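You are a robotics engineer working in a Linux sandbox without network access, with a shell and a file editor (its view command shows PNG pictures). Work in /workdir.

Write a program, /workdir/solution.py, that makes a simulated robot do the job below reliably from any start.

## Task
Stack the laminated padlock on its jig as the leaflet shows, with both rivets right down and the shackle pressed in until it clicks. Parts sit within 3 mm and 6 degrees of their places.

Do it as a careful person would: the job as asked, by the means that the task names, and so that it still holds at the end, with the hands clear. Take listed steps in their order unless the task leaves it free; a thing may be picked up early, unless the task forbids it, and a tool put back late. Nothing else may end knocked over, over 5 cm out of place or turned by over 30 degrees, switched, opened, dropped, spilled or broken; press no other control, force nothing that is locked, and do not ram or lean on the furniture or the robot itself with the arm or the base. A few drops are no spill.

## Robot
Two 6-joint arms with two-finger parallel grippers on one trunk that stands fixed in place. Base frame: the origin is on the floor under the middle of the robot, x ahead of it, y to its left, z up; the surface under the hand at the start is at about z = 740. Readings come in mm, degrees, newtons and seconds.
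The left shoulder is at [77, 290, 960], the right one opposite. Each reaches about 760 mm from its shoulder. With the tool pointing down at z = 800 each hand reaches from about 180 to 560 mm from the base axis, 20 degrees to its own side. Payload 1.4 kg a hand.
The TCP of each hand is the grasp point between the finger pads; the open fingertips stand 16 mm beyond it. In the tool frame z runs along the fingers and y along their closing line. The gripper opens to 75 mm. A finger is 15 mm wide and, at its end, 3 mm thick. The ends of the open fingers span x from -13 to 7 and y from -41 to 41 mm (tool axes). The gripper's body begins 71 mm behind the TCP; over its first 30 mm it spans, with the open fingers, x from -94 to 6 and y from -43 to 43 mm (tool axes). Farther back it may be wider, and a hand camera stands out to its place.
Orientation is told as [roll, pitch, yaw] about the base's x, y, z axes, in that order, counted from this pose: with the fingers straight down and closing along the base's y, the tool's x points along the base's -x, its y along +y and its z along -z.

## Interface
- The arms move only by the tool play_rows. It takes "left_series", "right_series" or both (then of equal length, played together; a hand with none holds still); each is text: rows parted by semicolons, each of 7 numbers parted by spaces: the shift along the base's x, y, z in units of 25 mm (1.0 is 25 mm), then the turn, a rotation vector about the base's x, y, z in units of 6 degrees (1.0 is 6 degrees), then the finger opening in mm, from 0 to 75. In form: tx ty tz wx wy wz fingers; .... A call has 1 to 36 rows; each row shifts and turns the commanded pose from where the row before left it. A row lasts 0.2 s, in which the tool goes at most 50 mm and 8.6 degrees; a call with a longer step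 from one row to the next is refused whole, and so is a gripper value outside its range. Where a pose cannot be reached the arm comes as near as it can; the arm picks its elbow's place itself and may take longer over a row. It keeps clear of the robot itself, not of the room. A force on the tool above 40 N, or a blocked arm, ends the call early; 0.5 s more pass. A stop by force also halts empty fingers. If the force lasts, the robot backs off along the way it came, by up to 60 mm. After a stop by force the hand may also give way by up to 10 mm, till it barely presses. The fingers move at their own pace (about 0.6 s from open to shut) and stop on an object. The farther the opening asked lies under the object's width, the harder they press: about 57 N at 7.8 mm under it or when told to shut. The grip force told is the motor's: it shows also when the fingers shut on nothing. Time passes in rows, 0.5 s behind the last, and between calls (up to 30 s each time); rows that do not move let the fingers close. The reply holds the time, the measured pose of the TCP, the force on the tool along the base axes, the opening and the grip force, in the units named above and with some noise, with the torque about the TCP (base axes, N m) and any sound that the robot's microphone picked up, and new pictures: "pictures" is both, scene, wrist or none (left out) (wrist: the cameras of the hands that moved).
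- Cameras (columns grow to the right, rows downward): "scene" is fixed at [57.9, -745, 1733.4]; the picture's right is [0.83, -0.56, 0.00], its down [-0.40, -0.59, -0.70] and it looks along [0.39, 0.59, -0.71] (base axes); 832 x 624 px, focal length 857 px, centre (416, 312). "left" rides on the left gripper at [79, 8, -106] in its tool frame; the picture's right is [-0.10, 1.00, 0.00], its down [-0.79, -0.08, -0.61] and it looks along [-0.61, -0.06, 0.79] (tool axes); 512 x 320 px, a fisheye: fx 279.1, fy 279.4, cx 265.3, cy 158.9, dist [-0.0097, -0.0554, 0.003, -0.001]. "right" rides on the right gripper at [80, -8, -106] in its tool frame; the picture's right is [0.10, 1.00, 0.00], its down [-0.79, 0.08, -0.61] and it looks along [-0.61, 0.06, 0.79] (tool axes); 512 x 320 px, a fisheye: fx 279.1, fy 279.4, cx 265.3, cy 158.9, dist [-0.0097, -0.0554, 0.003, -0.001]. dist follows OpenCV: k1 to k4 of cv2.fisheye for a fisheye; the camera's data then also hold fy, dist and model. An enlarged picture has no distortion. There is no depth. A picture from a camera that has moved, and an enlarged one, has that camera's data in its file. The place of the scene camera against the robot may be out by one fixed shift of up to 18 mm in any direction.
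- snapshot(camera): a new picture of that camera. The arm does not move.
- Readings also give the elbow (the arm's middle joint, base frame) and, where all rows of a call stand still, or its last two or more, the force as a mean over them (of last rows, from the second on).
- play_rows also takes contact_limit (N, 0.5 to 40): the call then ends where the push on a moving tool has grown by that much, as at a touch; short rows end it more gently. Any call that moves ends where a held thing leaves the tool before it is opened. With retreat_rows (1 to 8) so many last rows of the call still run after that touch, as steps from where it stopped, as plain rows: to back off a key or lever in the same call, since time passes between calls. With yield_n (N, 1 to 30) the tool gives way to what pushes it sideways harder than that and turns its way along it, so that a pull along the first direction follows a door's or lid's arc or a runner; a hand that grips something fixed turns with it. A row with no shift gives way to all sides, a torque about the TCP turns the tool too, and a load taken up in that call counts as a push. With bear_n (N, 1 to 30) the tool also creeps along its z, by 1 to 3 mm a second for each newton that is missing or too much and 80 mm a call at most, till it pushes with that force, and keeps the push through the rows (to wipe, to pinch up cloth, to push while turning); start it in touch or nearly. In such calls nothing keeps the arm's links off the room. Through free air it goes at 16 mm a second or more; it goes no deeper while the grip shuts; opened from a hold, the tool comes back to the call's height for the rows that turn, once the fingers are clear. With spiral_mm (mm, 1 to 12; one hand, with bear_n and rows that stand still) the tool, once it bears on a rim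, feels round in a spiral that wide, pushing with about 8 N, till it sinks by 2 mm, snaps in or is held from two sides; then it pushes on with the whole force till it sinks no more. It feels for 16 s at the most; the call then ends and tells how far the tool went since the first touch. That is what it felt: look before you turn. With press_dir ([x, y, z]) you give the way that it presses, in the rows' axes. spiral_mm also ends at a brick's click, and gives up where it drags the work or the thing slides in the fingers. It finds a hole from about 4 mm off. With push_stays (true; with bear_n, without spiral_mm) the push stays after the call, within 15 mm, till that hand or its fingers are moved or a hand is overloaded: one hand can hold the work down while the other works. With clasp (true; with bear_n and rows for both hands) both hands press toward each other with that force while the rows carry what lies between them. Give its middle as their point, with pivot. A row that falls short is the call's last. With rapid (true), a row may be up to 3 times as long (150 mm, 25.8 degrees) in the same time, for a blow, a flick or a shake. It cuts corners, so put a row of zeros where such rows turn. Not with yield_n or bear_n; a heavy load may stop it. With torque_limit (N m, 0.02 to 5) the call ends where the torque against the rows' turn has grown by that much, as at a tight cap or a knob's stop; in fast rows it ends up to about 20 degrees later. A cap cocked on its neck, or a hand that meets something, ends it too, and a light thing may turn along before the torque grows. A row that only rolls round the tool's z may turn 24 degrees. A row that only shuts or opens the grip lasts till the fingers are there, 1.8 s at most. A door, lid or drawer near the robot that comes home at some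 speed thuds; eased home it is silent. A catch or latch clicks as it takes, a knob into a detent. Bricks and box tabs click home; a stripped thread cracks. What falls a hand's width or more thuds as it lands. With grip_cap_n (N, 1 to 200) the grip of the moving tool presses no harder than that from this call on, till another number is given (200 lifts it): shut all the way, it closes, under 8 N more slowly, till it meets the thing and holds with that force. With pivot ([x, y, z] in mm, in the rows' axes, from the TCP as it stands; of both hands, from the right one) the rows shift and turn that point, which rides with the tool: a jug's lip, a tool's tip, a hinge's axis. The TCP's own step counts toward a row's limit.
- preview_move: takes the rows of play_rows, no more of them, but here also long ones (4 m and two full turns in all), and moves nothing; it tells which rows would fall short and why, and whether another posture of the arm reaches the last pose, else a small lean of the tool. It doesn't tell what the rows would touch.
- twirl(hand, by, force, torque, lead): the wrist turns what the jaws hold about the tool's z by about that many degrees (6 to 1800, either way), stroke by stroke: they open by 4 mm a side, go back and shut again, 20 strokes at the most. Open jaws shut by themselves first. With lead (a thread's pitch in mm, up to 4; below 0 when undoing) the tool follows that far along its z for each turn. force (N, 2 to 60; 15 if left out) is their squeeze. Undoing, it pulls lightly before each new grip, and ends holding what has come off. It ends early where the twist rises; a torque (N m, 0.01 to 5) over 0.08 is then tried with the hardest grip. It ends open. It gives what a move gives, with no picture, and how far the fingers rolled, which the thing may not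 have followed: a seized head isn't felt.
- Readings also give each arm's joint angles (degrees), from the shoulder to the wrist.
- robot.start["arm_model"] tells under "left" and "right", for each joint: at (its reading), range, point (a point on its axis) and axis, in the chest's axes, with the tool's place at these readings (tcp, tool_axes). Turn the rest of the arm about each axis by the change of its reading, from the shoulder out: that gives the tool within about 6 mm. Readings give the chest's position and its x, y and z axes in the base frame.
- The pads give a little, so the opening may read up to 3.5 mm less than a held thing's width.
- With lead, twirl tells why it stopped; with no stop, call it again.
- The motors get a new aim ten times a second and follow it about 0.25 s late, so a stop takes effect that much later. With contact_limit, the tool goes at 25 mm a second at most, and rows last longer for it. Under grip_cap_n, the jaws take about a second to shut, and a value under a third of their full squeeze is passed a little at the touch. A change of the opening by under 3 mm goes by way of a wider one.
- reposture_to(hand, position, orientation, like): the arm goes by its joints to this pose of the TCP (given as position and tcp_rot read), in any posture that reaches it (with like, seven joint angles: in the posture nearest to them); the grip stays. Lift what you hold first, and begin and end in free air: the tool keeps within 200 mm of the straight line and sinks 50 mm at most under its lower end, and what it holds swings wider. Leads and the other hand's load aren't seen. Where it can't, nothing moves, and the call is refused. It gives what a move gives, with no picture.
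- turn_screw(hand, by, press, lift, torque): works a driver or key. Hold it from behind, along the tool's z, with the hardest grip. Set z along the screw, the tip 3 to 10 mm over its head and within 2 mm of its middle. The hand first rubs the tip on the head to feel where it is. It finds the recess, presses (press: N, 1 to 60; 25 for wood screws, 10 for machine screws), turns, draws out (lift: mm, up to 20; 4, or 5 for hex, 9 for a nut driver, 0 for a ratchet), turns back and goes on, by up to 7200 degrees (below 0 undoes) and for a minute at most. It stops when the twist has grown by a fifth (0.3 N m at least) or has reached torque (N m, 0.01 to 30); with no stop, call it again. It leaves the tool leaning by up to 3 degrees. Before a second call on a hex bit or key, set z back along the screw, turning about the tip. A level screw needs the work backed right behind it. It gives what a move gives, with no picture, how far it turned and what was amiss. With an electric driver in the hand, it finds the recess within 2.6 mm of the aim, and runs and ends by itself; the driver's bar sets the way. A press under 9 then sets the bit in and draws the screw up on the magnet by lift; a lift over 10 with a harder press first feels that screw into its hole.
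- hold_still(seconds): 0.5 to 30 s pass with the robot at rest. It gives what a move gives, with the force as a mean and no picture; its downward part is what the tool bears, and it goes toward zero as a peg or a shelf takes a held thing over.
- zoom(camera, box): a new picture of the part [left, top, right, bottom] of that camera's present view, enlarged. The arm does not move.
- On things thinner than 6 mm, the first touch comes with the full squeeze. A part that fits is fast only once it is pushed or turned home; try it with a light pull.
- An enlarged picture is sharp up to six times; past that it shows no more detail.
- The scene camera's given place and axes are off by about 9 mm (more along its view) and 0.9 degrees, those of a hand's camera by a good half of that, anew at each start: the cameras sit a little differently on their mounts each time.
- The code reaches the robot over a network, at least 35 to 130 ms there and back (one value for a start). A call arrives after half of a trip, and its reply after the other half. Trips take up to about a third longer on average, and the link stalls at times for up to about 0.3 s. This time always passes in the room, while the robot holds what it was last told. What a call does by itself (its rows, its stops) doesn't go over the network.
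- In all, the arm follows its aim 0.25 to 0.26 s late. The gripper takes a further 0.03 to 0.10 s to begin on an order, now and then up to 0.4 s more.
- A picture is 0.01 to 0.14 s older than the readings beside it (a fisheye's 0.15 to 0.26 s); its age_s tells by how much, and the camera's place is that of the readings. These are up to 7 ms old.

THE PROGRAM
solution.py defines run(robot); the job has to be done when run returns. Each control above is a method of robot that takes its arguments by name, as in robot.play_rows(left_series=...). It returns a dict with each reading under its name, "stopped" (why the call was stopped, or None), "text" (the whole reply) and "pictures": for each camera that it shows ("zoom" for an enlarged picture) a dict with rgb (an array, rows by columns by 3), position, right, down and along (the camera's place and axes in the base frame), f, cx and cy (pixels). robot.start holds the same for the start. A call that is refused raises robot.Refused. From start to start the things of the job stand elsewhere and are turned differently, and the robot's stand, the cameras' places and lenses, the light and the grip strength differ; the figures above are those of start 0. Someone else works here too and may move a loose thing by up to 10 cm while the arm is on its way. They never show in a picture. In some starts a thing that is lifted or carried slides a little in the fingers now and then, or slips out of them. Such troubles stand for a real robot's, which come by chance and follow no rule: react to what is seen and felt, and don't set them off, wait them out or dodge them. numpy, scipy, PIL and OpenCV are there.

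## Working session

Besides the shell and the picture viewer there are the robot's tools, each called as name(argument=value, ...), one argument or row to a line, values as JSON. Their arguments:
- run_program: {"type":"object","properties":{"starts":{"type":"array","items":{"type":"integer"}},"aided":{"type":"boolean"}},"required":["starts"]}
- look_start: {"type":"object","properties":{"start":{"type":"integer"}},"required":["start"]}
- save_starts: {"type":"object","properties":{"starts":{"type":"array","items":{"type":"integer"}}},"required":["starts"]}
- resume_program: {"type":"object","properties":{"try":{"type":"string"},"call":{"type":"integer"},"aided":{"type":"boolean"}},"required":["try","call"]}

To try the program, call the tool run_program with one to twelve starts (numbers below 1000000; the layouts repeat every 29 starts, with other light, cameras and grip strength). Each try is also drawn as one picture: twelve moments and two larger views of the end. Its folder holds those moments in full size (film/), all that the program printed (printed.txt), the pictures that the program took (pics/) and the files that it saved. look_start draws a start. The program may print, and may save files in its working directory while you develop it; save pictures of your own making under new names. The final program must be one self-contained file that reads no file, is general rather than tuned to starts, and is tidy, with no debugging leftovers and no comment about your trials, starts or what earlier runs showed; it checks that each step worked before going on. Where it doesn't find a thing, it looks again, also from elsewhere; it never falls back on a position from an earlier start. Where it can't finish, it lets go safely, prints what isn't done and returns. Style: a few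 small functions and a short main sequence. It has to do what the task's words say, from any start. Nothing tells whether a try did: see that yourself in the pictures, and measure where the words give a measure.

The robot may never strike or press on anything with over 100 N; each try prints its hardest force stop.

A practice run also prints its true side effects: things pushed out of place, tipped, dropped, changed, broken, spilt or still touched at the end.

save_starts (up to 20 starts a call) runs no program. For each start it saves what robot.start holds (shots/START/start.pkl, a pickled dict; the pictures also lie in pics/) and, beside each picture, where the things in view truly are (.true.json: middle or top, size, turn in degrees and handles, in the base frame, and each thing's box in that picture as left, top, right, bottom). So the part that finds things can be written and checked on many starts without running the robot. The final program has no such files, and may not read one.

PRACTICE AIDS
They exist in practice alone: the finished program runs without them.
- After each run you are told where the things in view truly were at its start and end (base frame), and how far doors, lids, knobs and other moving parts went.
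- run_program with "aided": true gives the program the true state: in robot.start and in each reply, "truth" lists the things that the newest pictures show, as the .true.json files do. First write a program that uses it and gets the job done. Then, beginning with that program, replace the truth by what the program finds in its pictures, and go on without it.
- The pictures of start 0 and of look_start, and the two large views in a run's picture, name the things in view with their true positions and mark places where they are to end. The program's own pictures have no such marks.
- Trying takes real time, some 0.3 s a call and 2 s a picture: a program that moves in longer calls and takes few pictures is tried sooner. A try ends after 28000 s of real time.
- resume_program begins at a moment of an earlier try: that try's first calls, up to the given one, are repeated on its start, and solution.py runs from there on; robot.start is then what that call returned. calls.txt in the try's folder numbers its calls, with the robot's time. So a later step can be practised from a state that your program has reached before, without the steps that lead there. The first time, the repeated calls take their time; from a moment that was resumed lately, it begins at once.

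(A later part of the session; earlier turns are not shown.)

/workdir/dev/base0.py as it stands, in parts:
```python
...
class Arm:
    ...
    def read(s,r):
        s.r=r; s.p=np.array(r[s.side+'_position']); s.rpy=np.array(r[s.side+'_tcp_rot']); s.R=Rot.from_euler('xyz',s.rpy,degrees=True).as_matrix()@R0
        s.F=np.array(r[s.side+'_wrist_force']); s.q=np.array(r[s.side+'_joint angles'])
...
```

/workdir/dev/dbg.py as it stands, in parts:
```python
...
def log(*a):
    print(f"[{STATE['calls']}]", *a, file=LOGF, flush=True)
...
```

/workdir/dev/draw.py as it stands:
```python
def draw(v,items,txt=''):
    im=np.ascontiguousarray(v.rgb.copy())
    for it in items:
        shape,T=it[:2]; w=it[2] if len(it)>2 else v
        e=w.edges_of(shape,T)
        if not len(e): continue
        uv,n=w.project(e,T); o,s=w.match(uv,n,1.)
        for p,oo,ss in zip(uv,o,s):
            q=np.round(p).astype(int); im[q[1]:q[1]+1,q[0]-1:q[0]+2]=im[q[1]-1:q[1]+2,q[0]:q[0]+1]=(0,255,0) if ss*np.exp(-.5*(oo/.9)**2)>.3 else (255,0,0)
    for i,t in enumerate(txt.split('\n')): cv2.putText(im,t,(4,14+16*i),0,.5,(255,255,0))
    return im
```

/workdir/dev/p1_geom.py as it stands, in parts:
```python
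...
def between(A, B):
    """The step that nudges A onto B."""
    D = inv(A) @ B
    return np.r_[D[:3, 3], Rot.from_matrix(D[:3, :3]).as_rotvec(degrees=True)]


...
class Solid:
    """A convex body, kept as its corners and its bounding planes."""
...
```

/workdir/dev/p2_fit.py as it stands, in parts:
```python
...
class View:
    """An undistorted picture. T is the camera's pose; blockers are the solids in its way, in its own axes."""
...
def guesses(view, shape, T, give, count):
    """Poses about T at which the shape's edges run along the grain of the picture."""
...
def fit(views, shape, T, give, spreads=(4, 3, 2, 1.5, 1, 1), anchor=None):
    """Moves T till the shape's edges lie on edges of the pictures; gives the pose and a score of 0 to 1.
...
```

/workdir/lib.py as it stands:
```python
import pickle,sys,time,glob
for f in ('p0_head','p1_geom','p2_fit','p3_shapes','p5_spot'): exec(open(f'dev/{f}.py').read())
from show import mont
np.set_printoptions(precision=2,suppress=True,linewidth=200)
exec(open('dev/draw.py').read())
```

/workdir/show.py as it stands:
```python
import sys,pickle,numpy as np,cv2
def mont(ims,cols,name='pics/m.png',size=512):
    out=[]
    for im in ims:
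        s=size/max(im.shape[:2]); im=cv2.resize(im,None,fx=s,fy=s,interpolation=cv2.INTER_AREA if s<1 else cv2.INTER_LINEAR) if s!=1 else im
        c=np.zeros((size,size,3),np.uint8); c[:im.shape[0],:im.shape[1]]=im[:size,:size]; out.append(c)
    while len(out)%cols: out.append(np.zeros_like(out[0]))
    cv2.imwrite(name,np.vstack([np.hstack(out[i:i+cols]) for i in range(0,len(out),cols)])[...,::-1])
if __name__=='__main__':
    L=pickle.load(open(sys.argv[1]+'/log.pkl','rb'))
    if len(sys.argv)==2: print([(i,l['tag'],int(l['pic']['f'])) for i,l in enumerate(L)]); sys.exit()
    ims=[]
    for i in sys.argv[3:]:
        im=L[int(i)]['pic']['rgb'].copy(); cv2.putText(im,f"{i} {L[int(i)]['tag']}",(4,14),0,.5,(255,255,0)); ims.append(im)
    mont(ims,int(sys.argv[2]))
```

run_program(
  starts=[1,2],
  aided=true,
)

```text
start 1: the program ran to its end; ended at 196 s after 199 calls; force stops 0; side effects: pl cylinder is still touched; picture: runs/015_start1/film.png
truly, at the start (base frame, mm): keyhole plate middle [462.0, 70.0, 760.0], turned -90.0 degrees; core plate middle [465.0, 165.0, 760.0], turned -93.0 degrees; core plate middle [588.0, 75.0, 760.0], turned -86.0 degrees; core plate middle [526.0, 166.0, 760.0], turned -90.0 degrees; latch plate middle [590.0, 166.0, 760.0], turned -90.0 degrees; shackle plate middle [525.0, 64.0, 760.0], turned -89.0 degrees; lock cylinder middle [510.0, -208.0, 758.0], turned -99.0 degrees; locking bar middle [513.0, -165.0, 750.0], turned -88.0 degrees; rivet middle [476.0, -255.0, 765.0], turned -90.0 degrees; rivet middle [524.0, -255.0, 765.0], turned -90.0 degrees; shackle middle [562.0, -184.0, 780.0], turned -90.0 degrees; lock case middle [458.0, -384.0, 761.0], turned -86.0 degrees; dead bolt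 middle [536.0, -374.0, 757.0], turned -90.0 degrees; cover plate middle [608.0, -384.0, 759.0], turned -90.0 degrees; bolt keep middle [536.0, -458.0, 758.0], turned -90.0 degrees
truly, at the end (base frame, mm): keyhole plate middle [506.0, -47.0, 758.0], turned -90.0 degrees; core plate middle [465.0, 165.0, 760.0], turned -93.0 degrees; core plate middle [505.0, -47.0, 763.0], turned -90.0 degrees; core plate middle [526.0, 166.0, 760.0], turned -90.0 degrees; latch plate middle [590.0, 166.0, 760.0], turned -90.0 degrees; shackle plate middle [525.0, 64.0, 760.0], turned -89.0 degrees; lock cylinder middle [505.0, -47.0, 781.0], turned -101.0 degrees; locking bar middle [513.0, -165.0, 750.0], turned -88.0 degrees; rivet middle [476.0, -255.0, 765.0], turned -90.0 degrees; rivet middle [524.0, -255.0, 765.0], turned -90.0 degrees; shackle middle [562.0, -184.0, 780.0], turned -90.0 degrees; padlock leaflet middle [741.0, -89.0, 873.0], turned -93.0 degrees; lock case middle [458.0, -384.0, 761.0], turned -86.0 degrees; dead bolt middle [536.0, -374.0, 757.0], turned -90.0 degrees; cover plate middle [608.0, -384.0, 759.0], turned -90.0 degrees; bolt keep middle [536.0, -458.0, 758.0], turned -90.0 degrees
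Traceback (most recent call last):
  File "solution.py", line 970, in run
    try: real_run(STATE['robot'])
         ~~~~~~~~^^^^^^^^^^^^^^^^
  File "solution.py", line 905, in run
    insert(bench, hand, step)
    ~~~~~~^^^^^^^^^^^^^^^^^^^
  File "solution.py", line 838, in insert
    bench.watch(hand, part, seat)
    ~~~~~~~~~~~^^^^^^^^^^^^^^^^^^
  File "solution.py", line 762, in watch
    raise Trouble(f'the {part.name} is not seen where it should be')
<run_path>.Trouble: the lock cylinder is not seen where it should be

start 2: the program ran to its end; ended at 445 s after 438 calls; force stops 0; side effects: pl bar is still touched; picture: runs/015_start2/film.png
truly, at the start (base frame, mm): keyhole plate middle [462.0, 70.0, 760.0], turned -90.0 degrees; core plate middle [462.0, 163.0, 760.0], turned -88.0 degrees; core plate middle [591.0, 84.0, 760.0], turned -89.0 degrees; core plate middle [526.0, 166.0, 760.0], turned -90.0 degrees; latch plate middle [591.0, 169.0, 760.0], turned -93.0 degrees; shackle plate middle [523.0, 64.0, 760.0], turned -91.0 degrees; lock cylinder middle [518.0, -169.0, 758.0], turned -87.0 degrees; locking bar middle [492.0, -205.0, 750.0], turned -82.0 degrees; rivet middle [476.0, -255.0, 765.0], turned -90.0 degrees; rivet middle [524.0, -255.0, 765.0], turned -90.0 degrees; shackle middle [562.0, -184.0, 780.0], turned -90.0 degrees; lock case middle [458.0, -384.0, 761.0], turned -86.0 degrees; dead bolt middle [536.0, -374.0, 757.0], turned -90.0 degrees
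truly, at the end (base frame, mm): keyhole plate middle [506.0, -47.0, 758.0], turned -90.0 degrees; core plate middle [506.0, -48.0, 773.0], turned -90.0 degrees; core plate middle [506.0, -48.0, 763.0], turned -90.0 degrees; core plate middle [506.0, -48.0, 768.0], turned -90.0 degrees; latch plate middle [505.0, -47.0, 778.0], turned -90.0 degrees; shackle plate middle [523.0, 64.0, 760.0], turned -91.0 degrees; lock cylinder middle [505.0, -47.0, 771.0], turned -87.0 degrees; locking bar middle [505.0, -45.0, 789.0], turned -90.0 degrees; rivet middle [476.0, -255.0, 765.0], turned -90.0 degrees; rivet middle [524.0, -255.0, 765.0], turned -90.0 degrees; shackle middle [562.0, -184.0, 780.0], turned -90.0 degrees; padlock leaflet middle [787.0, -88.0, 873.0], turned -92.0 degrees; lock case middle [458.0, -384.0, 761.0], turned -86.0 degrees; dead bolt middle [536.0, -374.0, 757.0], turned -90.0 degrees; cover plate middle [608.0, -384.0, 759.0], turned -90.0 degrees; bolt keep middle [536.0, -458.0, 758.0], turned -90.0 degrees
Traceback (most recent call last):
  File "solution.py", line 970, in run
    try: real_run(STATE['robot'])
         ~~~~~~~~^^^^^^^^^^^^^^^^
  File "solution.py", line 905, in run
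    insert(bench, hand, step)
    ~~~~~~^^^^^^^^^^^^^^^^^^^
  File "solution.py", line 848, in insert
    raise Trouble(f'the {part.name} does not go in')
<run_path>.Trouble: the locking bar does not go in
```

```bash
cd /workdir && cat > lg.sh <<'E'
#!/bin/bash
# lg.sh RUN FROMSTEP TOSTEP [grep-pattern-to-drop]
f=$(ls -d runs/$1*|head -1)/log.txt
awk -v a=$2 -v b=$3 '/=== STEP/{s=$4} s>=a&&s<=b&&s!=""' $f | grep -vE "${4:-  play}" | sed -E 's/ +/ /g; s/\[ /[/g; s/ yaw -?[0-9.]+ tilt/ tilt/; s/\.0,/,/g; s/\.0\]/]/g; s/ error \[[^]]*\]//; s/ sag \[[^]]*\]//' | cut -c1-170
E
chmod +x lg.sh; ./lg.sh 015_start1 2 2; ./lg.sh 015_start2 2 2 | tail -28;  ./lg.sh 015_start2 6 6 | head -48
```

```text
[115] === STEP 2 cpu 13 t 117.3 13.1
[116] plan lock cylinder cost 0.0 lean 20 yaw -0 26.8
[118] locate 0.68 doubt 7.2 [-2.00 -2.85 0.09 0.20 -0.07 0.13]
[118] refit lock cylinder 0.66 [-0.08 0.05 -0.00 0.01 0.00 0.00] 0.66 [0.03 0.09 -0.20 0.23 0.48 0.00]
[118] PIC 38 lock cylinder at [-0.08 0.05 -0.00 0.01 0.00 0.00] TRUE [510, -208, 758] tilt 0 z [748, 768]
[119] settle 1 [1.13 0.25 1.68 -0.04 -0.31 0.11]
[120] locate 0.68 doubt 2.0 [0.25 -1.55 -0.24 0.07 -0.06 -0.16]
[120] refit lock cylinder 0.67 [-0.01 0.01 -0.00 0.01 -0.00 0.00] 0.68 [0.13 0.07 -0.17 0.23 0.21 -0.00]
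[120] PIC 39 lock cylinder at [-0.01 0.01 -0.00 0.01 -0.00 0.00] TRUE [510, -208, 758] tilt 0 z [748, 768]
[123] settle 3 [-0.31 -0.29 -0.86 0.02 0.14 -0.05]
[124] locate 0.67 doubt 2.0 [0.20 -0.53 -0.58 0.04 -0.03 -0.03]
[124] refit lock cylinder 0.60 [0.01 -0.00 -0.00 0.01 0.00 -0.00] 0.61 [0.03 0.11 -0.14 0.49 1.09 -0.00]
[124] PIC 40 lock cylinder at [0.01 -0.00 -0.00 0.01 0.00 -0.00] TRUE [510, -208, 758] tilt 0 z [748, 768]
[129] settle 4 [-0.22 -0.52 -1.13 0.05 0.11 -0.08]
[130] locate 0.67 doubt 1.2 [-0.09 -0.34 -0.24 0.01 0.02 -0.03]
[130] refit lock cylinder 0.61 [0.00 -0.01 -0.00 -0.00 0.00 -0.00] 0.62 [-0.10 0.07 -0.00 0.42 0.84 -0.00]
[130] PIC 41 lock cylinder at [0.00 -0.01 -0.00 -0.00 0.00 -0.00] TRUE [510, -208, 758] tilt 0 z [748, 768]
[131] settle 1 [0.48 -0.45 -0.37 0.15 0.02 -0.08]
[132] gripped 14.5 [-0.33 -0.35 0.51 -0.22 0.02 -0.15]
[134] refit lock cylinder 0.47 [-0.19 -0.09 -0.36 0.14 -0.11 0.00] 0.53 [0.39 -0.03 -1.08 0.28 1.43 -0.00]
[134] locate 0.72 doubt 7.2 [4.55 -1.33 -0.05 -0.39 0.09 -0.24]
[134] PIC 42 lock cylinder at [1.68 -0.75 27.14 0.09 1.42 -0.06] TRUE [507, -48, 799] tilt 0 z [789, 809]
[139] settle 4 [-0.53 -0.05 0.23 -0.52 1.54 -0.01]
[140] refit lock cylinder 0.45 [-0.10 -0.04 0.19 0.02 0.04 -0.00] 0.54 [-1.00 0.01 0.83 0.43 0.79 0.00]
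[140] locate 0.70 doubt 2.0 [-0.15 -0.18 -0.63 0.07 -0.03 0.04]
[140] PIC 43 lock cylinder at [-2.29 -0.44 8.87 -0.06 2.29 0.03] TRUE [504, -48, 780] tilt 1 z [770, 790]
[145] settle 4 [-0.05 0.02 -0.53 -0.39 1.50 -0.02]
[146] refit lock cylinder 0.54 [-0.22 -0.15 -0.03 0.08 0.02 0.00] 0.55 [-0.55 -0.16 0.21 0.15 0.10 0.00]
[146] locate 0.70 doubt 1.3 [0.12 -0.34 -0.45 -0.05 0.07 0.03]
[146] PIC 44 lock cylinder at [-0.80 -0.66 7.43 -0.40 1.57 0.01] TRUE [505, -48, 779] tilt 1 z [768, 789]
[151] settle 4 [0.15 -0.19 -0.60 -0.27 1.58 -0.25]
[152] refit lock cylinder 0.52 [-0.18 0.06 -0.03 -0.07 0.06 0.00] 0.53 [-0.40 0.02 0.13 -0.31 0.08 -0.00]
[152] locate 0.70 doubt 1.2 [-0.19 0.80 0.27 0.04 -0.05 0.08]
[152] PIC 45 lock cylinder at [-0.87 0.55 8.08 -0.34 1.58 -0.18] TRUE [505, -46, 779] tilt 1 z [769, 789]
[157] settle 4 [0.11 1.01 1.75 -0.39 1.59 -0.01]
[158] refit lock cylinder 0.48 [0.20 0.24 0.15 -0.14 -0.05 0.00] 0.49 [0.40 0.37 -0.00 0.00 -0.02 -0.00]
[158] locate 0.72 doubt 1.3 [0.06 -0.50 0.54 0.06 -0.05 -0.03]
[158] PIC 46 lock cylinder at [-0.29 0.60 10.88 -0.51 1.48 -0.04] TRUE [506, -46, 782] tilt 1 z [771, 792]
[163] settle 4 [-0.15 0.60 0.64 -0.56 1.50 -0.08]
[165] refit lock cylinder 0.51 [-0.14 -0.07 -0.16 0.00 -0.01 0.00] 0.52 [-0.17 -0.11 -0.15 -0.16 0.07 -0.00]
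[165] locate 0.72 doubt 1.5 [-0.01 -0.06 -0.13 0.00 0.03 0.08]
[165] PIC 47 lock cylinder at [1.40 1.37 4.86 0.15 -0.09 -0.10] TRUE [507, -46, 776] tilt 2 z [766, 786]
[167] refit lock cylinder 0.54 [0.27 -0.16 0.25 0.05 0.11 0.00] 0.54 [0.41 -0.16 0.15 0.06 0.14 -0.00]
[167] locate 0.70 doubt 1.4 [-0.14 -0.18 -0.89 -0.02 0.04 -0.02]
[167] PIC 48 lock cylinder at [-1.07 -0.26 6.50 -0.09 0.35 -0.03] TRUE [505, -47, 778] tilt 2 z [767, 788]
[172] settle 4 [-0.43 -0.20 -1.78 -0.18 0.26 -0.07]
[173] refit lock cylinder 0.54 [-0.05 0.11 0.11 -0.04 0.01 -0.00] 0.54 [-0.26 0.13 0.27 0.03 -0.09 -0.00]
[173] locate 0.71 doubt 1.2 [0.06 -0.03 0.23 0.02 -0.02 -0.01]
[173] PIC 49 lock cylinder at [-0.51 -0.20 7.04 -0.20 0.25 -0.08] TRUE [505, -47, 778] tilt 2 z [768, 789]
[175] refit lock cylinder 0.52 [-0.07 -0.02 -0.04 -0.02 -0.01 -0.00] 0.53 [-0.13 -0.11 0.03 -0.37 -0.24 0.00]
[175] locate 0.71 doubt 1.4 [0.21 0.35 0.93 -0.01 -0.09 0.05]
[175] PIC 50 lock cylinder at [1.65 0.76 4.87 -0.04 -0.36 -0.06] TRUE [508, -46, 776] tilt 3 z [765, 786]
[177] refit lock cylinder 0.37 [0.02 0.14 0.05 -0.06 0.06 0.00] 0.50 [1.75 0.33 -1.01 0.27 -0.07 -0.00]
[177] locate 0.70 doubt 1.5 [-0.90 0.65 -1.04 -0.08 0.09 0.05]
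[177] PIC 51 lock cylinder at [-2.32 -1.78 4.23 -0.42 0.96 -0.03] TRUE [502, -49, 776] tilt 2 z [766, 787]
[182] settle 4 [-0.85 -0.25 -0.80 -0.40 0.47 -0.03]
[183] refit lock cylinder 0.41 [-0.14 -0.05 -0.08 0.05 -0.12 -0.00] 0.51 [-1.57 -0.17 0.91 0.17 0.10 -0.00]
[183] locate 0.71 doubt 1.4 [0.58 -0.73 0.30 0.04 -0.02 -0.13]
[183] PIC 52 lock cylinder at [-2.00 -1.33 8.89 -0.21 0.54 -0.16] TRUE [504, -48, 780] tilt 2 z [770, 790]
[188] settle 4 [0.69 0.82 1.41 0.08 0.04 0.05]
[189] refit lock cylinder 0.48 [-0.34 -0.30 -0.26 0.20 -0.02 -0.00] 0.50 [-0.70 -0.30 0.00 0.36 -0.02 0.00]
[189] locate 0.72 doubt 1.4 [0.52 -0.11 0.34 0.00 -0.01 0.00]
[189] PIC 53 lock cylinder at [0.84 0.48 9.98 0.28 0.01 0.06] TRUE [507, -47, 781] tilt 3 z [771, 792]
[194] settle 4 [-0.05 -0.16 1.09 0.01 0.11 0.04]
[195] refit lock cylinder 0.50 [0.18 0.19 0.29 -0.12 0.02 0.00] 0.50 [0.13 0.21 0.35 -0.22 -0.11 0.00]
[195] locate 0.72 doubt 1.3 [-0.04 0.05 0.01 0.02 -0.02 -0.01]
[195] PIC 54 lock cylinder at [0.06 0.08 9.88 -0.10 0.11 0.03] TRUE [506, -47, 781] tilt 3 z [771, 791]
[197] refit lock cylinder 0.52 [-0.11 -0.00 -0.11 -0.08 -0.03 0.00] 0.53 [-0.14 -0.07 -0.09 -0.48 0.01 0.00]
[197] locate 0.71 doubt 1.4 [-0.08 0.11 0.43 -0.00 -0.04 0.05]
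[197] PIC 55 lock cylinder at [1.51 1.08 4.83 0.19 -0.56 0.03] TRUE [507, -46, 776] tilt 3 z [765, 786]
[199] refit lock cylinder 0.29 [0.50 0.44 0.81 -0.35 0.19 -0.00] 0.50 [2.02 0.73 -0.06 -0.34 -0.11 -0.00]
[199] locate 0.32 doubt 1.5 [-3.12 -0.78 -1.12 -0.40 0.33 0.20]
[199] PIC 56 lock cylinder at [1.73 -0.33 10.64 -0.34 -0.07 -0.14] TRUE [505, -47, 781] tilt 3 z [771, 792]
[199] Traceback (most recent call last):
 File "solution.py", line 970, in run
 try: real_run(STATE['robot'])
 ~~~~~~~~^^^^^^^^^^^^^^^^
 File "solution.py", line 905, in run
 insert(bench, hand, step)
 ~~~~~~^^^^^^^^^^^^^^^^^^^
 File "solution.py", line 838, in insert
 bench.watch(hand, part, seat)
 ~~~~~~~~~~~^^^^^^^^^^^^^^^^^^
 File "solution.py", line 762, in watch
 raise Trouble(f'the {part.name} is not seen where it should be')
<run_path>.Trouble: the lock cylinder is not seen where it should be

[199] END cpu 19
[174] refit lock cylinder 0.48 [0.15 0.18 0.28 -0.13 0.07 -0.00] 0.51 [0.43 0.31 0.06 -0.16 -0.00 -0.00]
[174] locate 0.75 doubt 1.5 [-0.69 0.24 -0.99 -0.08 0.08 0.03]
[174] PIC 55 lock cylinder at [1.47 0.21 11.78 -0.10 -0.03 0.03] TRUE [508, -47, 783] tilt 1 z [773, 793]
[179] settle 4 [0.56 0.04 1.08 -0.10 0.27 -0.06]
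[180] refit lock cylinder 0.52 [-0.12 -0.15 -0.18 0.10 0.03 -0.00] 0.52 [-0.13 -0.15 -0.17 0.21 0.11 0.00]
[180] locate 0.75 doubt 1.3 [0.37 0.62 0.63 0.06 -0.08 0.03]
[180] PIC 56 lock cylinder at [0.74 0.50 10.03 0.06 0.21 -0.04] TRUE [507, -47, 781] tilt 1 z [771, 791]
[183] settle 3 [-0.17 0.27 0.84 -0.13 0.31 0.10]
[184] refit lock cylinder 0.53 [-0.03 0.12 -0.06 -0.05 -0.02 0.00] 0.53 [0.03 0.14 -0.11 -0.04 -0.00 -0.00]
[184] locate 0.75 doubt 1.3 [0.14 -0.75 -0.11 -0.02 0.02 -0.10]
[184] PIC 57 lock cylinder at [-0.20 -0.42 9.15 -0.20 0.32 -0.01] TRUE [506, -48, 780] tilt 0 z [770, 790]
[186] refit lock cylinder 0.44 [0.15 -0.12 0.15 0.10 0.14 0.00] 0.44 [0.11 -0.11 0.16 0.31 0.31 0.00]
[186] locate 0.65 doubt 1.5 [-0.65 0.32 0.19 0.01 -0.30 0.01]
[186] PIC 58 lock cylinder at [0.32 0.20 3.53 0.19 -0.33 -0.10] TRUE [507, -47, 774] tilt 1 z [764, 785]
[188] refit lock cylinder 0.51 [-0.09 0.07 -0.24 -0.04 0.01 -0.00] 0.53 [-0.05 0.16 -0.30 0.36 0.21 0.00]
[188] locate 0.67 doubt 1.5 [0.20 0.55 -0.80 -0.10 0.32 -0.05]
[188] PIC 59 lock cylinder at [-2.15 -1.38 8.52 -0.52 0.89 0.05] TRUE [504, -49, 780] tilt 0 z [770, 790]
[193] settle 4 [-0.29 -0.15 -1.24 -0.23 0.40 0.05]
[194] refit lock cylinder 0.54 [-0.09 0.03 0.07 0.01 0.01 -0.00] 0.54 [-0.25 0.04 0.18 0.10 0.05 0.00]
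[194] locate 0.69 doubt 1.3 [0.29 0.01 0.24 -0.03 0.01 0.04]
[194] PIC 60 lock cylinder at [-0.26 -0.22 7.55 -0.26 0.42 0.09] TRUE [506, -48, 779] tilt 1 z [769, 789]
[196] refit lock cylinder 0.45 [-0.03 0.01 -0.04 0.01 0.00 0.00] 0.45 [-0.06 0.04 -0.02 0.12 0.02 -0.00]
[196] locate 0.65 doubt 1.5 [-0.08 0.20 0.64 0.05 0.01 -0.00]
[196] PIC 61 lock cylinder at [0.33 0.24 1.37 0.08 -0.06 0.09] TRUE [506, -47, 772] tilt 1 z [762, 783]
[196] release at [0.33 0.24 1.37 0.08 -0.06 0.09]
[199] locate 0.64 doubt 2.1 [-0.03 0.43 -0.76 -0.22 0.28 -0.19]
[199] refit lock cylinder 0.65 [0.61 0.24 0.00 0.00 0.01 0.00] 0.65 [0.93 0.30 -0.40 0.25 0.57 0.00]
[199] PIC 62 lock cylinder at [0.61 0.24 0.00 0.00 0.01 0.00] TRUE [506, -47, 771] tilt 0 z [761, 781]
[305] === STEP 6 cpu 33 t 319.4 205.1
[306] plan locking bar cost 8.6 lean 20 yaw 7 34.1
[308] locate 0.74 doubt 7.2 [0.51 -1.36 1.56 0.90 -0.35 0.36]
[308] refit locking bar 0.71 [-0.00 0.04 -0.01 0.01 0.04 -0.13] 0.77 [0.51 0.13 -0.58 0.48 0.52 0.40]
[308] PIC 88 locking bar at [-0.00 0.04 -0.01 0.01 0.04 -0.13] TRUE [492, -205, 750] tilt 0 z [748, 753]
[309] settle 1 [1.70 0.48 1.91 0.46 -1.04 -0.07]
[310] locate 0.68 doubt 2.1 [-0.31 0.49 0.15 0.03 0.10 0.13]
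[310] refit locking bar 0.66 [0.22 0.02 0.00 0.00 -0.02 0.07] 0.69 [0.57 0.09 -0.24 0.63 -0.98 0.95]
[310] PIC 89 locking bar at [0.22 0.02 0.00 0.00 -0.02 0.07] TRUE [492, -205, 750] tilt 0 z [748, 753]
[315] settle 4 [-0.02 -0.07 1.05 0.31 -1.04 0.21]
[316] locate 0.72 doubt 1.6 [0.35 0.80 -0.03 -0.18 -0.11 -0.00]
[316] refit locking bar 0.75 [0.13 0.02 0.00 -0.02 -0.02 0.69] 0.77 [0.25 0.03 -0.13 0.27 -0.93 0.78]
[316] PIC 90 locking bar at [0.13 0.02 0.00 -0.02 -0.02 0.69] TRUE [492, -205, 750] tilt 0 z [748, 753]
[317] gripped 21.6 [-0.65 0.80 -0.85 0.26 -1.14 0.46]
[319] refit locking bar 0.67 [-0.05 -0.07 0.05 0.47 -0.23 -0.22] 0.79 [0.81 0.16 -0.61 1.26 -0.91 -0.54]
[319] locate 0.62 doubt 7.2 [-0.02 -1.12 -0.68 -0.36 0.20 -0.20]
[319] PIC 91 locking bar at [-0.03 -1.20 28.20 1.07 -0.86 -0.57] TRUE [505, -48, 807] tilt 1 z [804, 809]
[324] settle 4 [0.17 -0.43 0.95 0.51 -0.77 0.02]
[325] refit locking bar 0.78 [0.01 -0.00 0.03 0.09 0.05 -0.03] 0.78 [-0.24 0.01 0.23 0.25 0.16 0.07]
[325] locate 0.62 doubt 2.0 [0.22 -0.20 -0.17 -0.03 -0.04 -0.03]
[325] PIC 92 locking bar at [0.68 -0.47 9.37 0.57 -0.75 -0.04] TRUE [506, -48, 788] tilt 1 z [785, 790]
[330] settle 4 [0.11 0.33 0.62 0.29 -0.96 0.05]
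[331] refit locking bar 0.75 [0.03 0.13 0.01 -0.00 -0.01 -0.00] 0.77 [0.05 0.17 -0.01 0.06 -0.02 0.04]
[331] locate 0.62 doubt 1.3 [-0.41 -0.32 -0.32 0.02 0.06 0.04]
[331] PIC 93 locking bar at [0.05 0.25 8.86 0.30 -0.90 0.09] TRUE [505, -47, 787] tilt 1 z [785, 790]
[333] refit locking bar 0.76 [-0.21 0.15 0.07 -0.04 -1.37 0.01] 0.78 [0.49 0.23 -0.42 0.04 -1.91 -0.00]
[333] locate 0.62 doubt 1.4 [0.02 0.40 0.50 -0.01 -0.09 0.07]
[333] PIC 94 locking bar at [0.05 0.66 4.40 -0.14 -1.67 0.13] TRUE [505, -46, 783] tilt 0 z [780, 785]
[335] refit locking bar 0.74 [0.04 -0.05 0.12 0.05 0.17 -0.01] 0.67 [-1.38 -0.12 1.82 0.34 -2.37 0.02]
[335] locate 0.56 doubt 1.5 [-1.91 1.49 -0.48 -0.09 -0.64 0.02]
[335] PIC 95 locking bar at [-3.35 1.56 8.75 -0.49 -0.25 0.27] TRUE [503, -45, 787] tilt 2 z [785, 790]
[340] settle 4 [-0.63 0.42 0.43 -0.29 -0.64 0.03]
[341] refit locking bar 0.76 [0.14 -0.07 -0.17 0.02 1.00 0.00] 0.76 [0.35 -0.08 -0.35 0.00 1.05 0.03]
[341] locate 0.55 doubt 1.3 [0.09 0.33 -0.25 -0.00 -0.02 0.00]
[341] PIC 96 locking bar at [-0.17 0.58 8.54 -0.28 0.34 0.03] TRUE [506, -46, 787] tilt 2 z [785, 790]
[343] refit locking bar 0.68 [-0.03 -0.12 0.55 0.03 -2.40 0.01] 0.75 [-0.74 -0.16 1.16 0.09 -2.71 0.14]
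[343] locate 0.56 doubt 1.4 [-0.08 0.02 0.19 -0.02 -0.00 0.02]
[343] PIC 97 locking bar at [1.35 1.30 5.62 0.28 -3.06 0.15] TRUE [508, -46, 783] tilt 1 z [781, 786]
[345] refit locking bar 0.72 [0.45 -0.08 -0.09 0.10 2.38 -0.03] 0.75 [1.27 -0.04 -0.86 0.14 2.61 0.05]
[345] locate 0.54 doubt 1.7 [-0.57 -0.60 -0.33 0.02 -0.12 -0.07]
[345] PIC 98 locking bar at [-2.02 -0.45 9.68 -0.13 2.50 0.03] TRUE [506, -47, 788] tilt 4 z [785, 791]
[350] settle 4 [1.10 0.79 -1.11 -0.39 1.49 -0.08]
[351] refit locking bar 0.73 [-0.07 -0.37 -0.46 0.08 0.41 -0.01] 0.77 [0.14 -0.52 -0.62 0.11 0.38 0.08]
[351] locate 0.55 doubt 1.4 [1.87 -1.01 -0.23 -0.02 0.17 -0.17]
[351] PIC 99 locking bar at [2.33 -0.75 6.64 -0.32 2.08 -0.26] TRUE [509, -48, 785] tilt 3 z [782, 788]
[356] settle 4 [-0.76 -0.73 0.83 -0.91 2.67 -0.14]
[357] refit locking bar 0.70 [-0.01 0.13 -0.15 -0.06 -0.00 0.01] 0.73 [0.62 0.26 -0.63 -0.00 -0.29 0.04]
[357] locate 0.56 doubt 1.4 [-0.12 -0.08 -0.07 -0.02 -0.02 -0.02]
```

```bash
cd /workdir && python - <<'E'
import cv2
from show import mont
L=[('015_start1',i) for i in (40,44,47,56)]+[('015_start2',i) for i in (61,62,90,93,94,97,75,87)]
mont([cv2.imread(f'runs/{r}/v{i:03d}.jpg')[...,::-1] for r,i in L],4,size=500)
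E
ls runs/015_start1/*.pkl runs/015_start2/*locate.pkl | tr '\n' ' '; grep -h "locate" runs/015_start2/log.txt | awk '{print $3}' | tr '\n' ' '
```

```text
runs/015_start1/seek042_refit.pkl runs/015_start1/seek043_refit.pkl runs/015_start1/seek044_refit.pkl runs/015_start1/seek045_refit.pkl runs/015_start1/seek046_refit.pkl runs/015_start1/seek047_refit.pkl runs/015_start1/seek048_refit.pkl runs/015_start1/seek049_refit.pkl runs/015_start1/seek050_refit.pkl runs/015_start1/seek051_refit.pkl runs/015_start1/seek052_refit.pkl runs/015_start1/seek053_refit.pkl runs/015_start1/seek054_refit.pkl runs/015_start1/seek055_refit.pkl runs/015_start1/seek056_locate.pkl runs/015_start1/seek056_refit.pkl runs/015_start1/state0.pkl runs/015_start1/state1.pkl runs/015_start1/state2.pkl runs/015_start2/seek095_locate.pkl runs/015_start2/seek096_locate.pkl runs/015_start2/seek097_locate.pkl runs/015_start2/seek098_locate.pkl runs/015_start2/seek099_locate.pkl runs/015_start2/seek100_locate.pkl runs/015_start2/seek101_locate.pkl runs/015_start2/seek102_locate.pkl runs/015_start2/seek104_locate.pkl runs/015_start2/seek105_locate.pkl runs/015_start2/seek106_locate.pkl runs/015_start2/seek107_locate.pkl runs/015_start2/seek108_locate.pkl runs/015_start2/seek110_locate.pkl runs/015_start2/seek111_locate.pkl runs/015_start2/seek112_locate.pkl runs/015_start2/seek113_locate.pkl runs/015_start2/seek114_locate.pkl runs/015_start2/seek115_locate.pkl runs/015_start2/seek116_locate.pkl runs/015_start2/seek117_locate.pkl runs/015_start2/seek118_locate.pkl runs/015_start2/seek119_locate.pkl 0.80 0.82 0.77 0.80 0.81 0.76 0.74 0.79 0.73 0.79 0.75 0.59 0.82 0.79 0.79 0.83 0.63 0.65 0.65 0.65 0.67 0.73 0.70 0.73 0.71 0.73 0.72 0.72 0.72 0.72 0.72 0.72 0.72 0.72 0.72 0.72 0.75 0.75 0.75 0.76 0.75 0.75 0.75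 0.65 0.67 0.69 0.65 0.64 0.78 0.77 0.78 0.67 0.71 0.73 0.65 0.77 0.75 0.75 0.64 0.68 0.66 0.67 0.61 0.85 0.87 0.87 0.87 0.61 0.59 0.60 0.61 0.62 0.64 0.74 0.68 0.72 0.62 0.62 0.62 0.62 0.56 0.55 0.56 0.54 0.55 0.56 0.56 0.55 0.56 0.56 0.56 0.56 0.56 0.56 0.57 0.55 0.55 0.56 0.55 0.55 0.55 0.56 0.56 0.56 0.56 
```

View /workdir/pics/m.png

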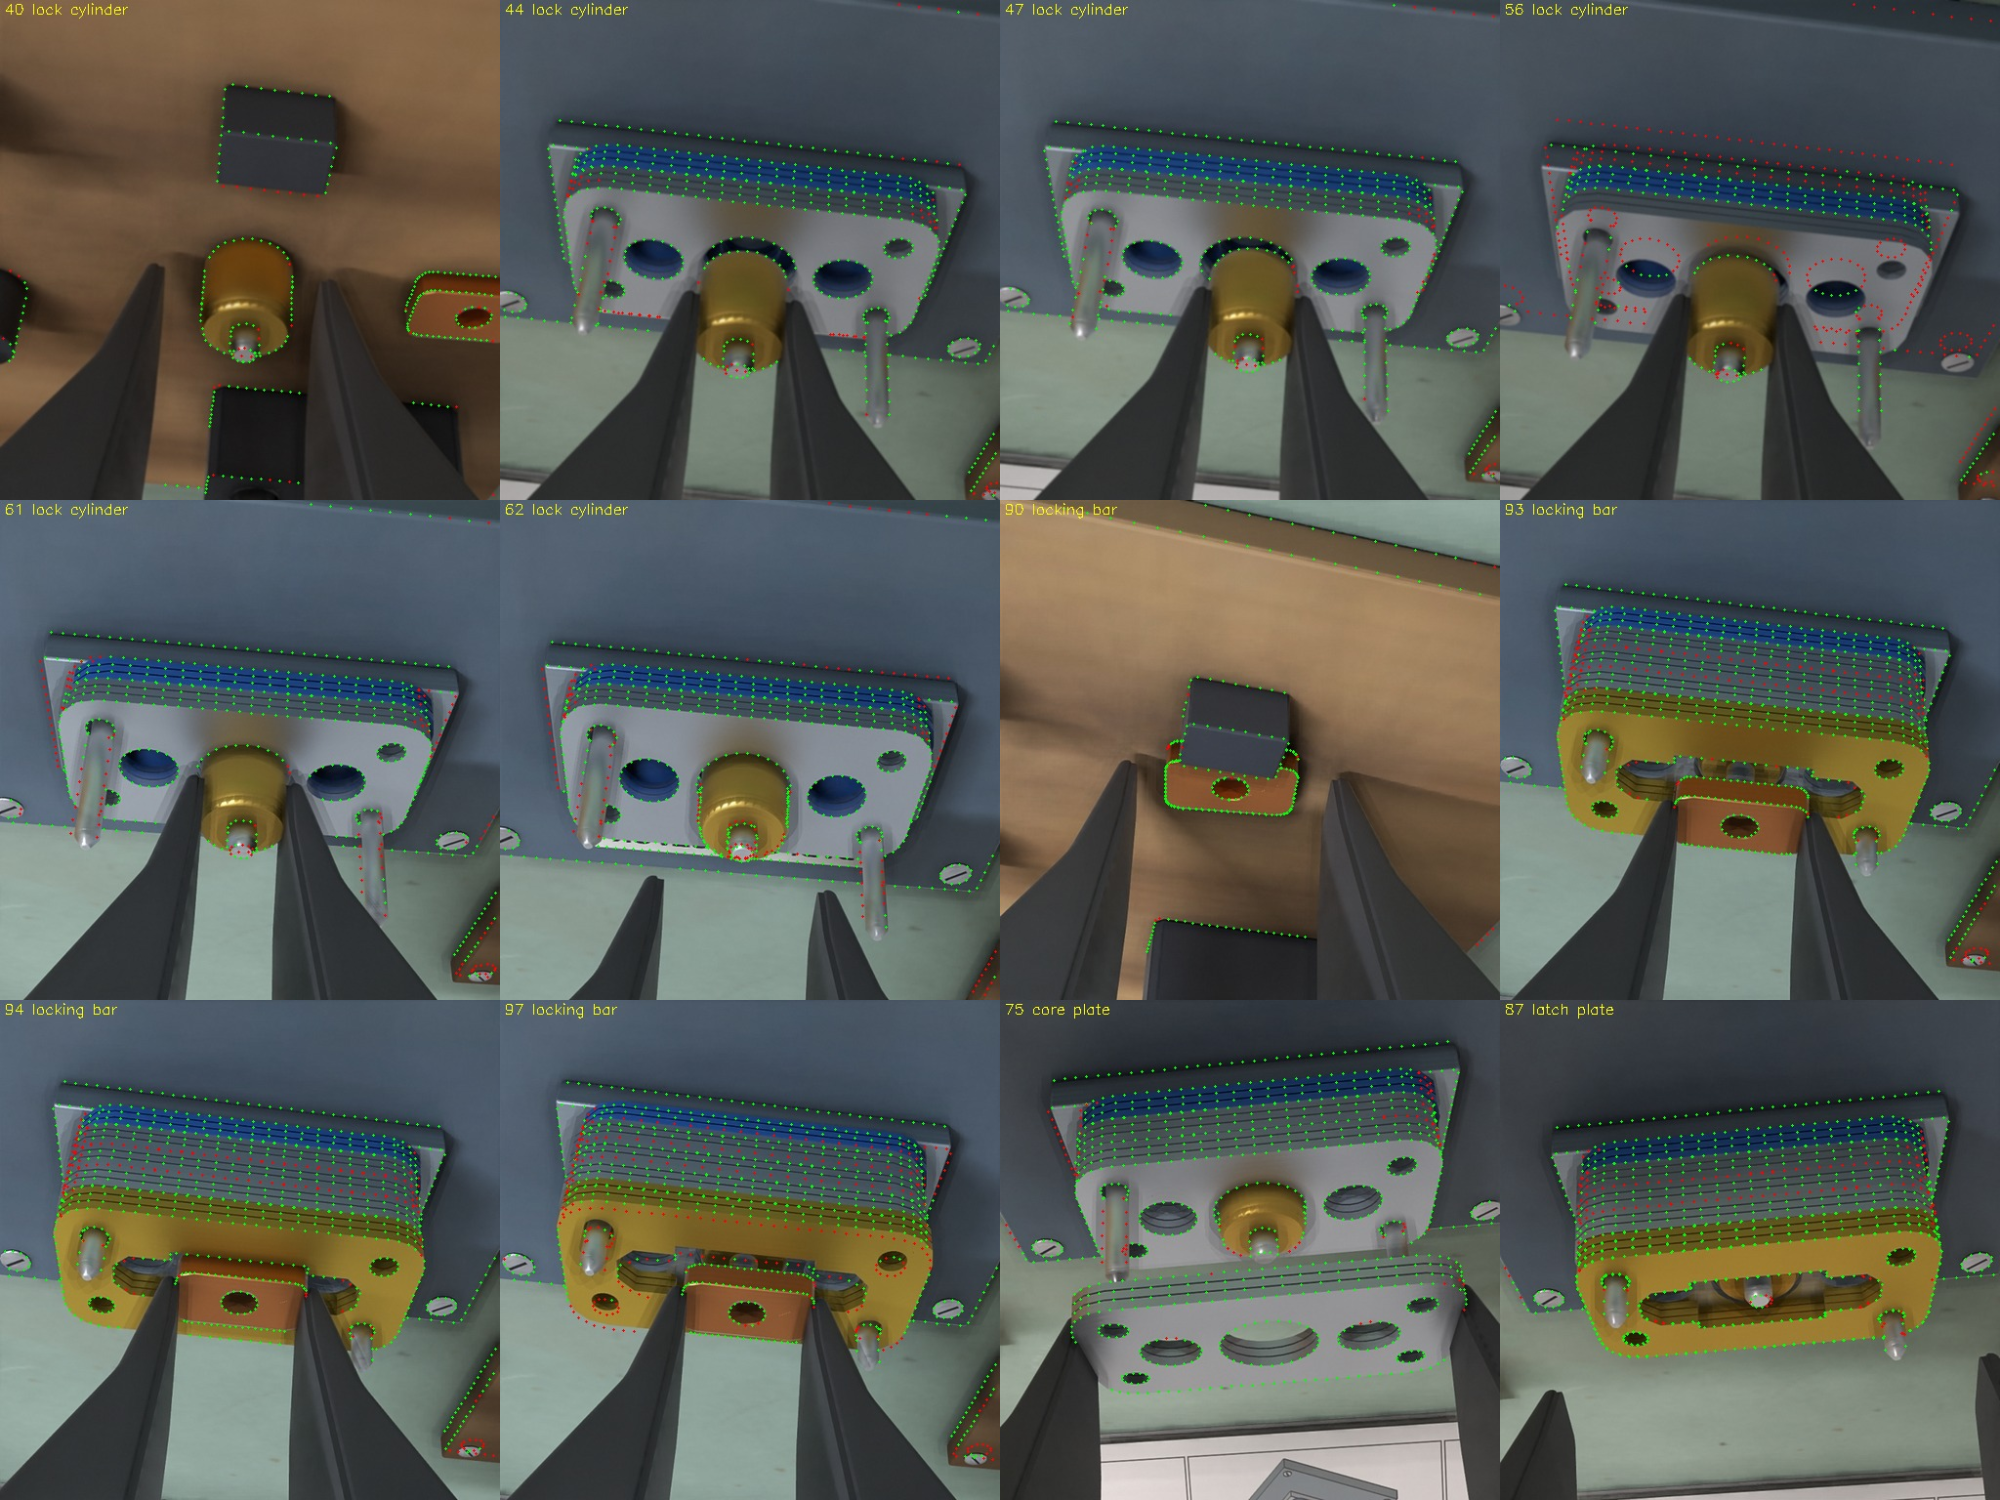

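```bash
cd /workdir && ./lg.sh 015_start1 2 2 "refit|locate|PIC" | sed -n 18,62p | cut -c1-110; cat > t4.py <<'E'
exec(open('lib.py').read())
def load(fn):
    d=pickle.load(open(fn,'rb')); T=d['T']
    v=View(dict(rgb=d['rgb'],position=T[:3,3],right=T[:3,0],down=T[:3,1],along=T[:3,2],f=d['f'],cx=d['centre'][0]+.5,cy=d['centre'][1]+.5))
    v.blockers=[(Solid(c,p),m) for c,p,m in d['blockers']]; E=d['edges']
    return v,(lambda eye:E),d['at'],np.array(d['give'],float),d['found']
if __name__=='__main__':
  v,sh,T,give,found=load('runs/015_start1/seek056_locate.pkl'); print(v.f,give)
  for g in [T]+guesses(v,sh,T,give,8):
    T1,q=fit([v],sh,g,give,(6,4,3,2,1.5,1,1),T); T2,q2=fit([v],sh,g,give,(3,2,1.5,1,1),T); print(between(T,g),'%.2f'%q,between(T,T1),'%.2f'%q2)
E
python t4.py
```

```text
[131] settle 1 [0.48 -0.45 -0.37 0.15 0.02 -0.08]
[132] play r 3 read-aim [-1.73 -2.13 -5.04 -0.09 0.61 -0.01] F [0.80 -0.50 0.20] open 14.5 
[132] gripped 14.5 [-0.33 -0.35 0.51 -0.22 0.02 -0.15]
[133] play r 14 read-aim [-0.87 0.42 6.00 0.32 -0.54 0.05] F [0.30 0.00 -0.70] open 14.5 
[135] play r 3 read-aim [1.84 0.75 5.98 0.46 -0.52 0.15] F [0.40 -0.50 0.80] open 14.5 
[136] play r 2 read-aim [0.68 0.83 1.72 0.15 -0.22 0.10] F [2.90 2.90 -0.80] open 14.5 
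[137] play r 2 read-aim [0.86 0.73 1.63 0.15 -0.27 0.12] F [0.60 -0.20 0.10] open 14.5 
[138] play r 2 read-aim [0.03 0.01 0.53 0.02 0.02 0.10] F [1.20 1.00 -0.20] open 14.5 
[139] play r 2 read-aim [-1.20 -0.81 -0.77 -0.19 0.30 0.11] F [-1.20 -0.70 -0.50] open 14.5 
[139] settle 4 [-0.53 -0.05 0.23 -0.52 1.54 -0.01]
[141] play r 2 read-aim [-1.65 -1.42 0.59 0.18 0.63 0.08] F [-0.80 -1.10 -0.50] open 14.5 
[142] play r 2 read-aim [-0.08 -1.44 0.47 -0.05 0.17 0.06] F [0.90 0.60 0.40] open 14.5 
[143] play r 2 read-aim [-0.26 -1.61 -1.72 0.02 0.18 0.09] F [1.70 0.40 -0.30] open 14.5 
[144] play r 2 read-aim [-2.58 -3.03 -5.02 -0.47 0.88 0.07] F [0.40 -1.20 -0.50] open 14.5 
[145] play r 2 read-aim [-1.94 -2.53 -4.52 -0.37 0.64 0.08] F [3.60 0.90 -0.50] open 14.5 
[145] settle 4 [-0.05 0.02 -0.53 -0.39 1.50 -0.02]
[147] play r 2 read-aim [-2.17 -2.20 -5.40 -0.32 0.81 0.22] F [0.50 -0.20 -0.30] open 14.5 
[148] play r 2 read-aim [-2.22 -1.97 -5.58 -0.26 0.80 0.32] F [-1.70 -1.80 -0.50] open 14.5 
[149] play r 2 read-aim [-1.49 -2.01 -4.99 -0.22 0.66 0.34] F [-0.80 0.00 -0.90] open 14.5 
[150] play r 2 read-aim [-1.35 -2.01 -4.83 -0.22 0.64 0.38] F [1.10 0.70 -1.20] open 14.5 
[151] play r 2 read-aim [-1.18 -2.03 -4.73 -0.09 0.62 0.06] F [-0.20 0.10 -1.10] open 14.5 
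[151] settle 4 [0.15 -0.19 -0.60 -0.27 1.58 -0.25]
[153] play r 2 read-aim [-1.17 -1.09 -2.88 0.03 0.58 0.02] F [-1.30 -1.00 -0.30] open 14.5 
[154] play r 2 read-aim [0.17 -1.11 -0.09 0.04 0.17 0.04] F [-0.40 -0.30 -0.30] open 14.5 
[155] play r 2 read-aim [0.70 -0.38 -0.14 0.20 0.10 0.06] F [-0.50 0.30 -0.60] open 14.5 
[156] play r 2 read-aim [-0.14 -0.53 1.16 0.08 0.28 0.05] F [0.10 -1.00 -0.60] open 14.5 
[157] play r 2 read-aim [0.16 0.22 3.87 0.18 0.05 0.23] F [-1.10 -0.90 -0.10] open 14.5 
[157] settle 4 [0.11 1.01 1.75 -0.39 1.59 -0.01]
[159] play r 2 read-aim [1.82 0.80 4.32 0.29 -0.44 0.09] F [-0.70 -0.20 0.30] open 14.5 
[160] play r 2 read-aim [1.41 0.63 1.75 0.31 -0.20 0.04] F [-2.70 -1.80 0.50] open 14.5 
[161] play r 2 read-aim [1.16 0.65 2.24 0.23 -0.12 0.06] F [-3.30 -1.90 0.20] open 14.5 
[162] play r 2 read-aim [2.21 1.51 3.45 0.37 -0.42 0.04] F [-0.10 0.40 0.60] open 14.5 
[163] play r 2 read-aim [1.59 1.65 3.08 0.37 -0.43 0.10] F [1.40 0.30 0.50] open 14.5 
[163] settle 4 [-0.15 0.60 0.64 -0.56 1.50 -0.08]
[164] play r 2 read-aim [0.45 0.83 0.37 0.08 0.67 -0.18] F [2.30 1.30 2.00] open 14.5 
[166] play r 2 read-aim [-0.79 0.29 -9.10 -0.11 0.53 -0.02] F [3.00 1.60 -1.10] open 14.5 
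[168] play r 2 read-aim [-2.17 -1.70 -6.91 -0.28 0.81 -0.03] F [-2.00 -1.40 -0.10] open 14.5 
[169] play r 2 read-aim [-1.97 -1.96 -7.52 -0.33 0.79 -0.08] F [0.50 -0.30 -0.50] open 14.5 
[170] play r 2 read-aim [-2.03 -1.75 -7.52 -0.28 0.80 -0.10] F [0.80 0.70 -0.60] open 14.5 
[171] play r 2 read-aim [-2.06 -1.74 -7.85 -0.28 0.80 -0.12] F [0.10 0.10 -0.90] open 14.5 
[172] play r 2 read-aim [-2.16 -1.69 -8.01 -0.27 0.82 -0.14] F [0.20 -0.10 0.60] open 14.5 
[172] settle 4 [-0.43 -0.20 -1.78 -0.18 0.26 -0.07]
[174] play r 5 read-aim [3.33 1.11 8.97 0.31 -0.60 -0.20] F [-2.60 -0.60 2.00] open 14.5 
[176] play r 2 read-aim [-4.79 -4.34 -13.73 -1.11 1.65 -0.14] F [-0.50 0.20 -1.80] open 14.5 
[178] play r 2 read-aim [-3.72 -3.03 -11.15 -0.44 1.22 0.02] F [1.90 1.70 -1.60] open 14.5 
907.6 [1.47 1.47 1.47 0.44 0.44 0.44]
[ 0.  0.  0. -0.  0.  0.] 0.22 [ 0.83 -0.45 -2.55 -0.68  0.15  0.13] 0.21
[-2.84  0.8  -0.83 -0.02 -0.1   0.11] 0.32 [-3.29  0.86  0.12 -0.3  -0.31  0.34] 0.32
[-2.55 -0.05 -1.44 -0.04 -0.15  0.15] 0.28 [-2.17  0.25 -2.57 -0.1  -0.14  0.41] 0.28
[-2.65  2.46 -1.35 -0.19 -0.19  0.41] 0.25 [-2.14  2.   -2.65 -0.26 -0.23  0.39] 0.26
[-3.55  0.07 -1.63 -0.01 -0.14  0.02] 0.28 [-3.5   0.8  -2.08  0.42 -0.32  0.03] 0.25
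[-0.24 -0.28 -0.6  -0.02 -0.02 -0.09] 0.20 [ 0.25 -0.14 -1.68 -0.29 -0.32 -0.37] 0.20
[-0.08  3.16 -0.94 -0.24 -0.06  0.11] 0.20 [-0.25  3.52 -1.    0.38  0.39 -0.06] 0.19
[-0.27  1.81 -0.47 -0.14 -0.06  0.17] 0.18 [-0.37  1.55 -0.46 -0.08  0.1  -0.28] 0.18
[-3.31 -2.6  -2.22  0.02 -0.27  0.38] 0.26 [-2.65 -2.93 -4.19 -0.66 -0.49  0.12] 0.21
```

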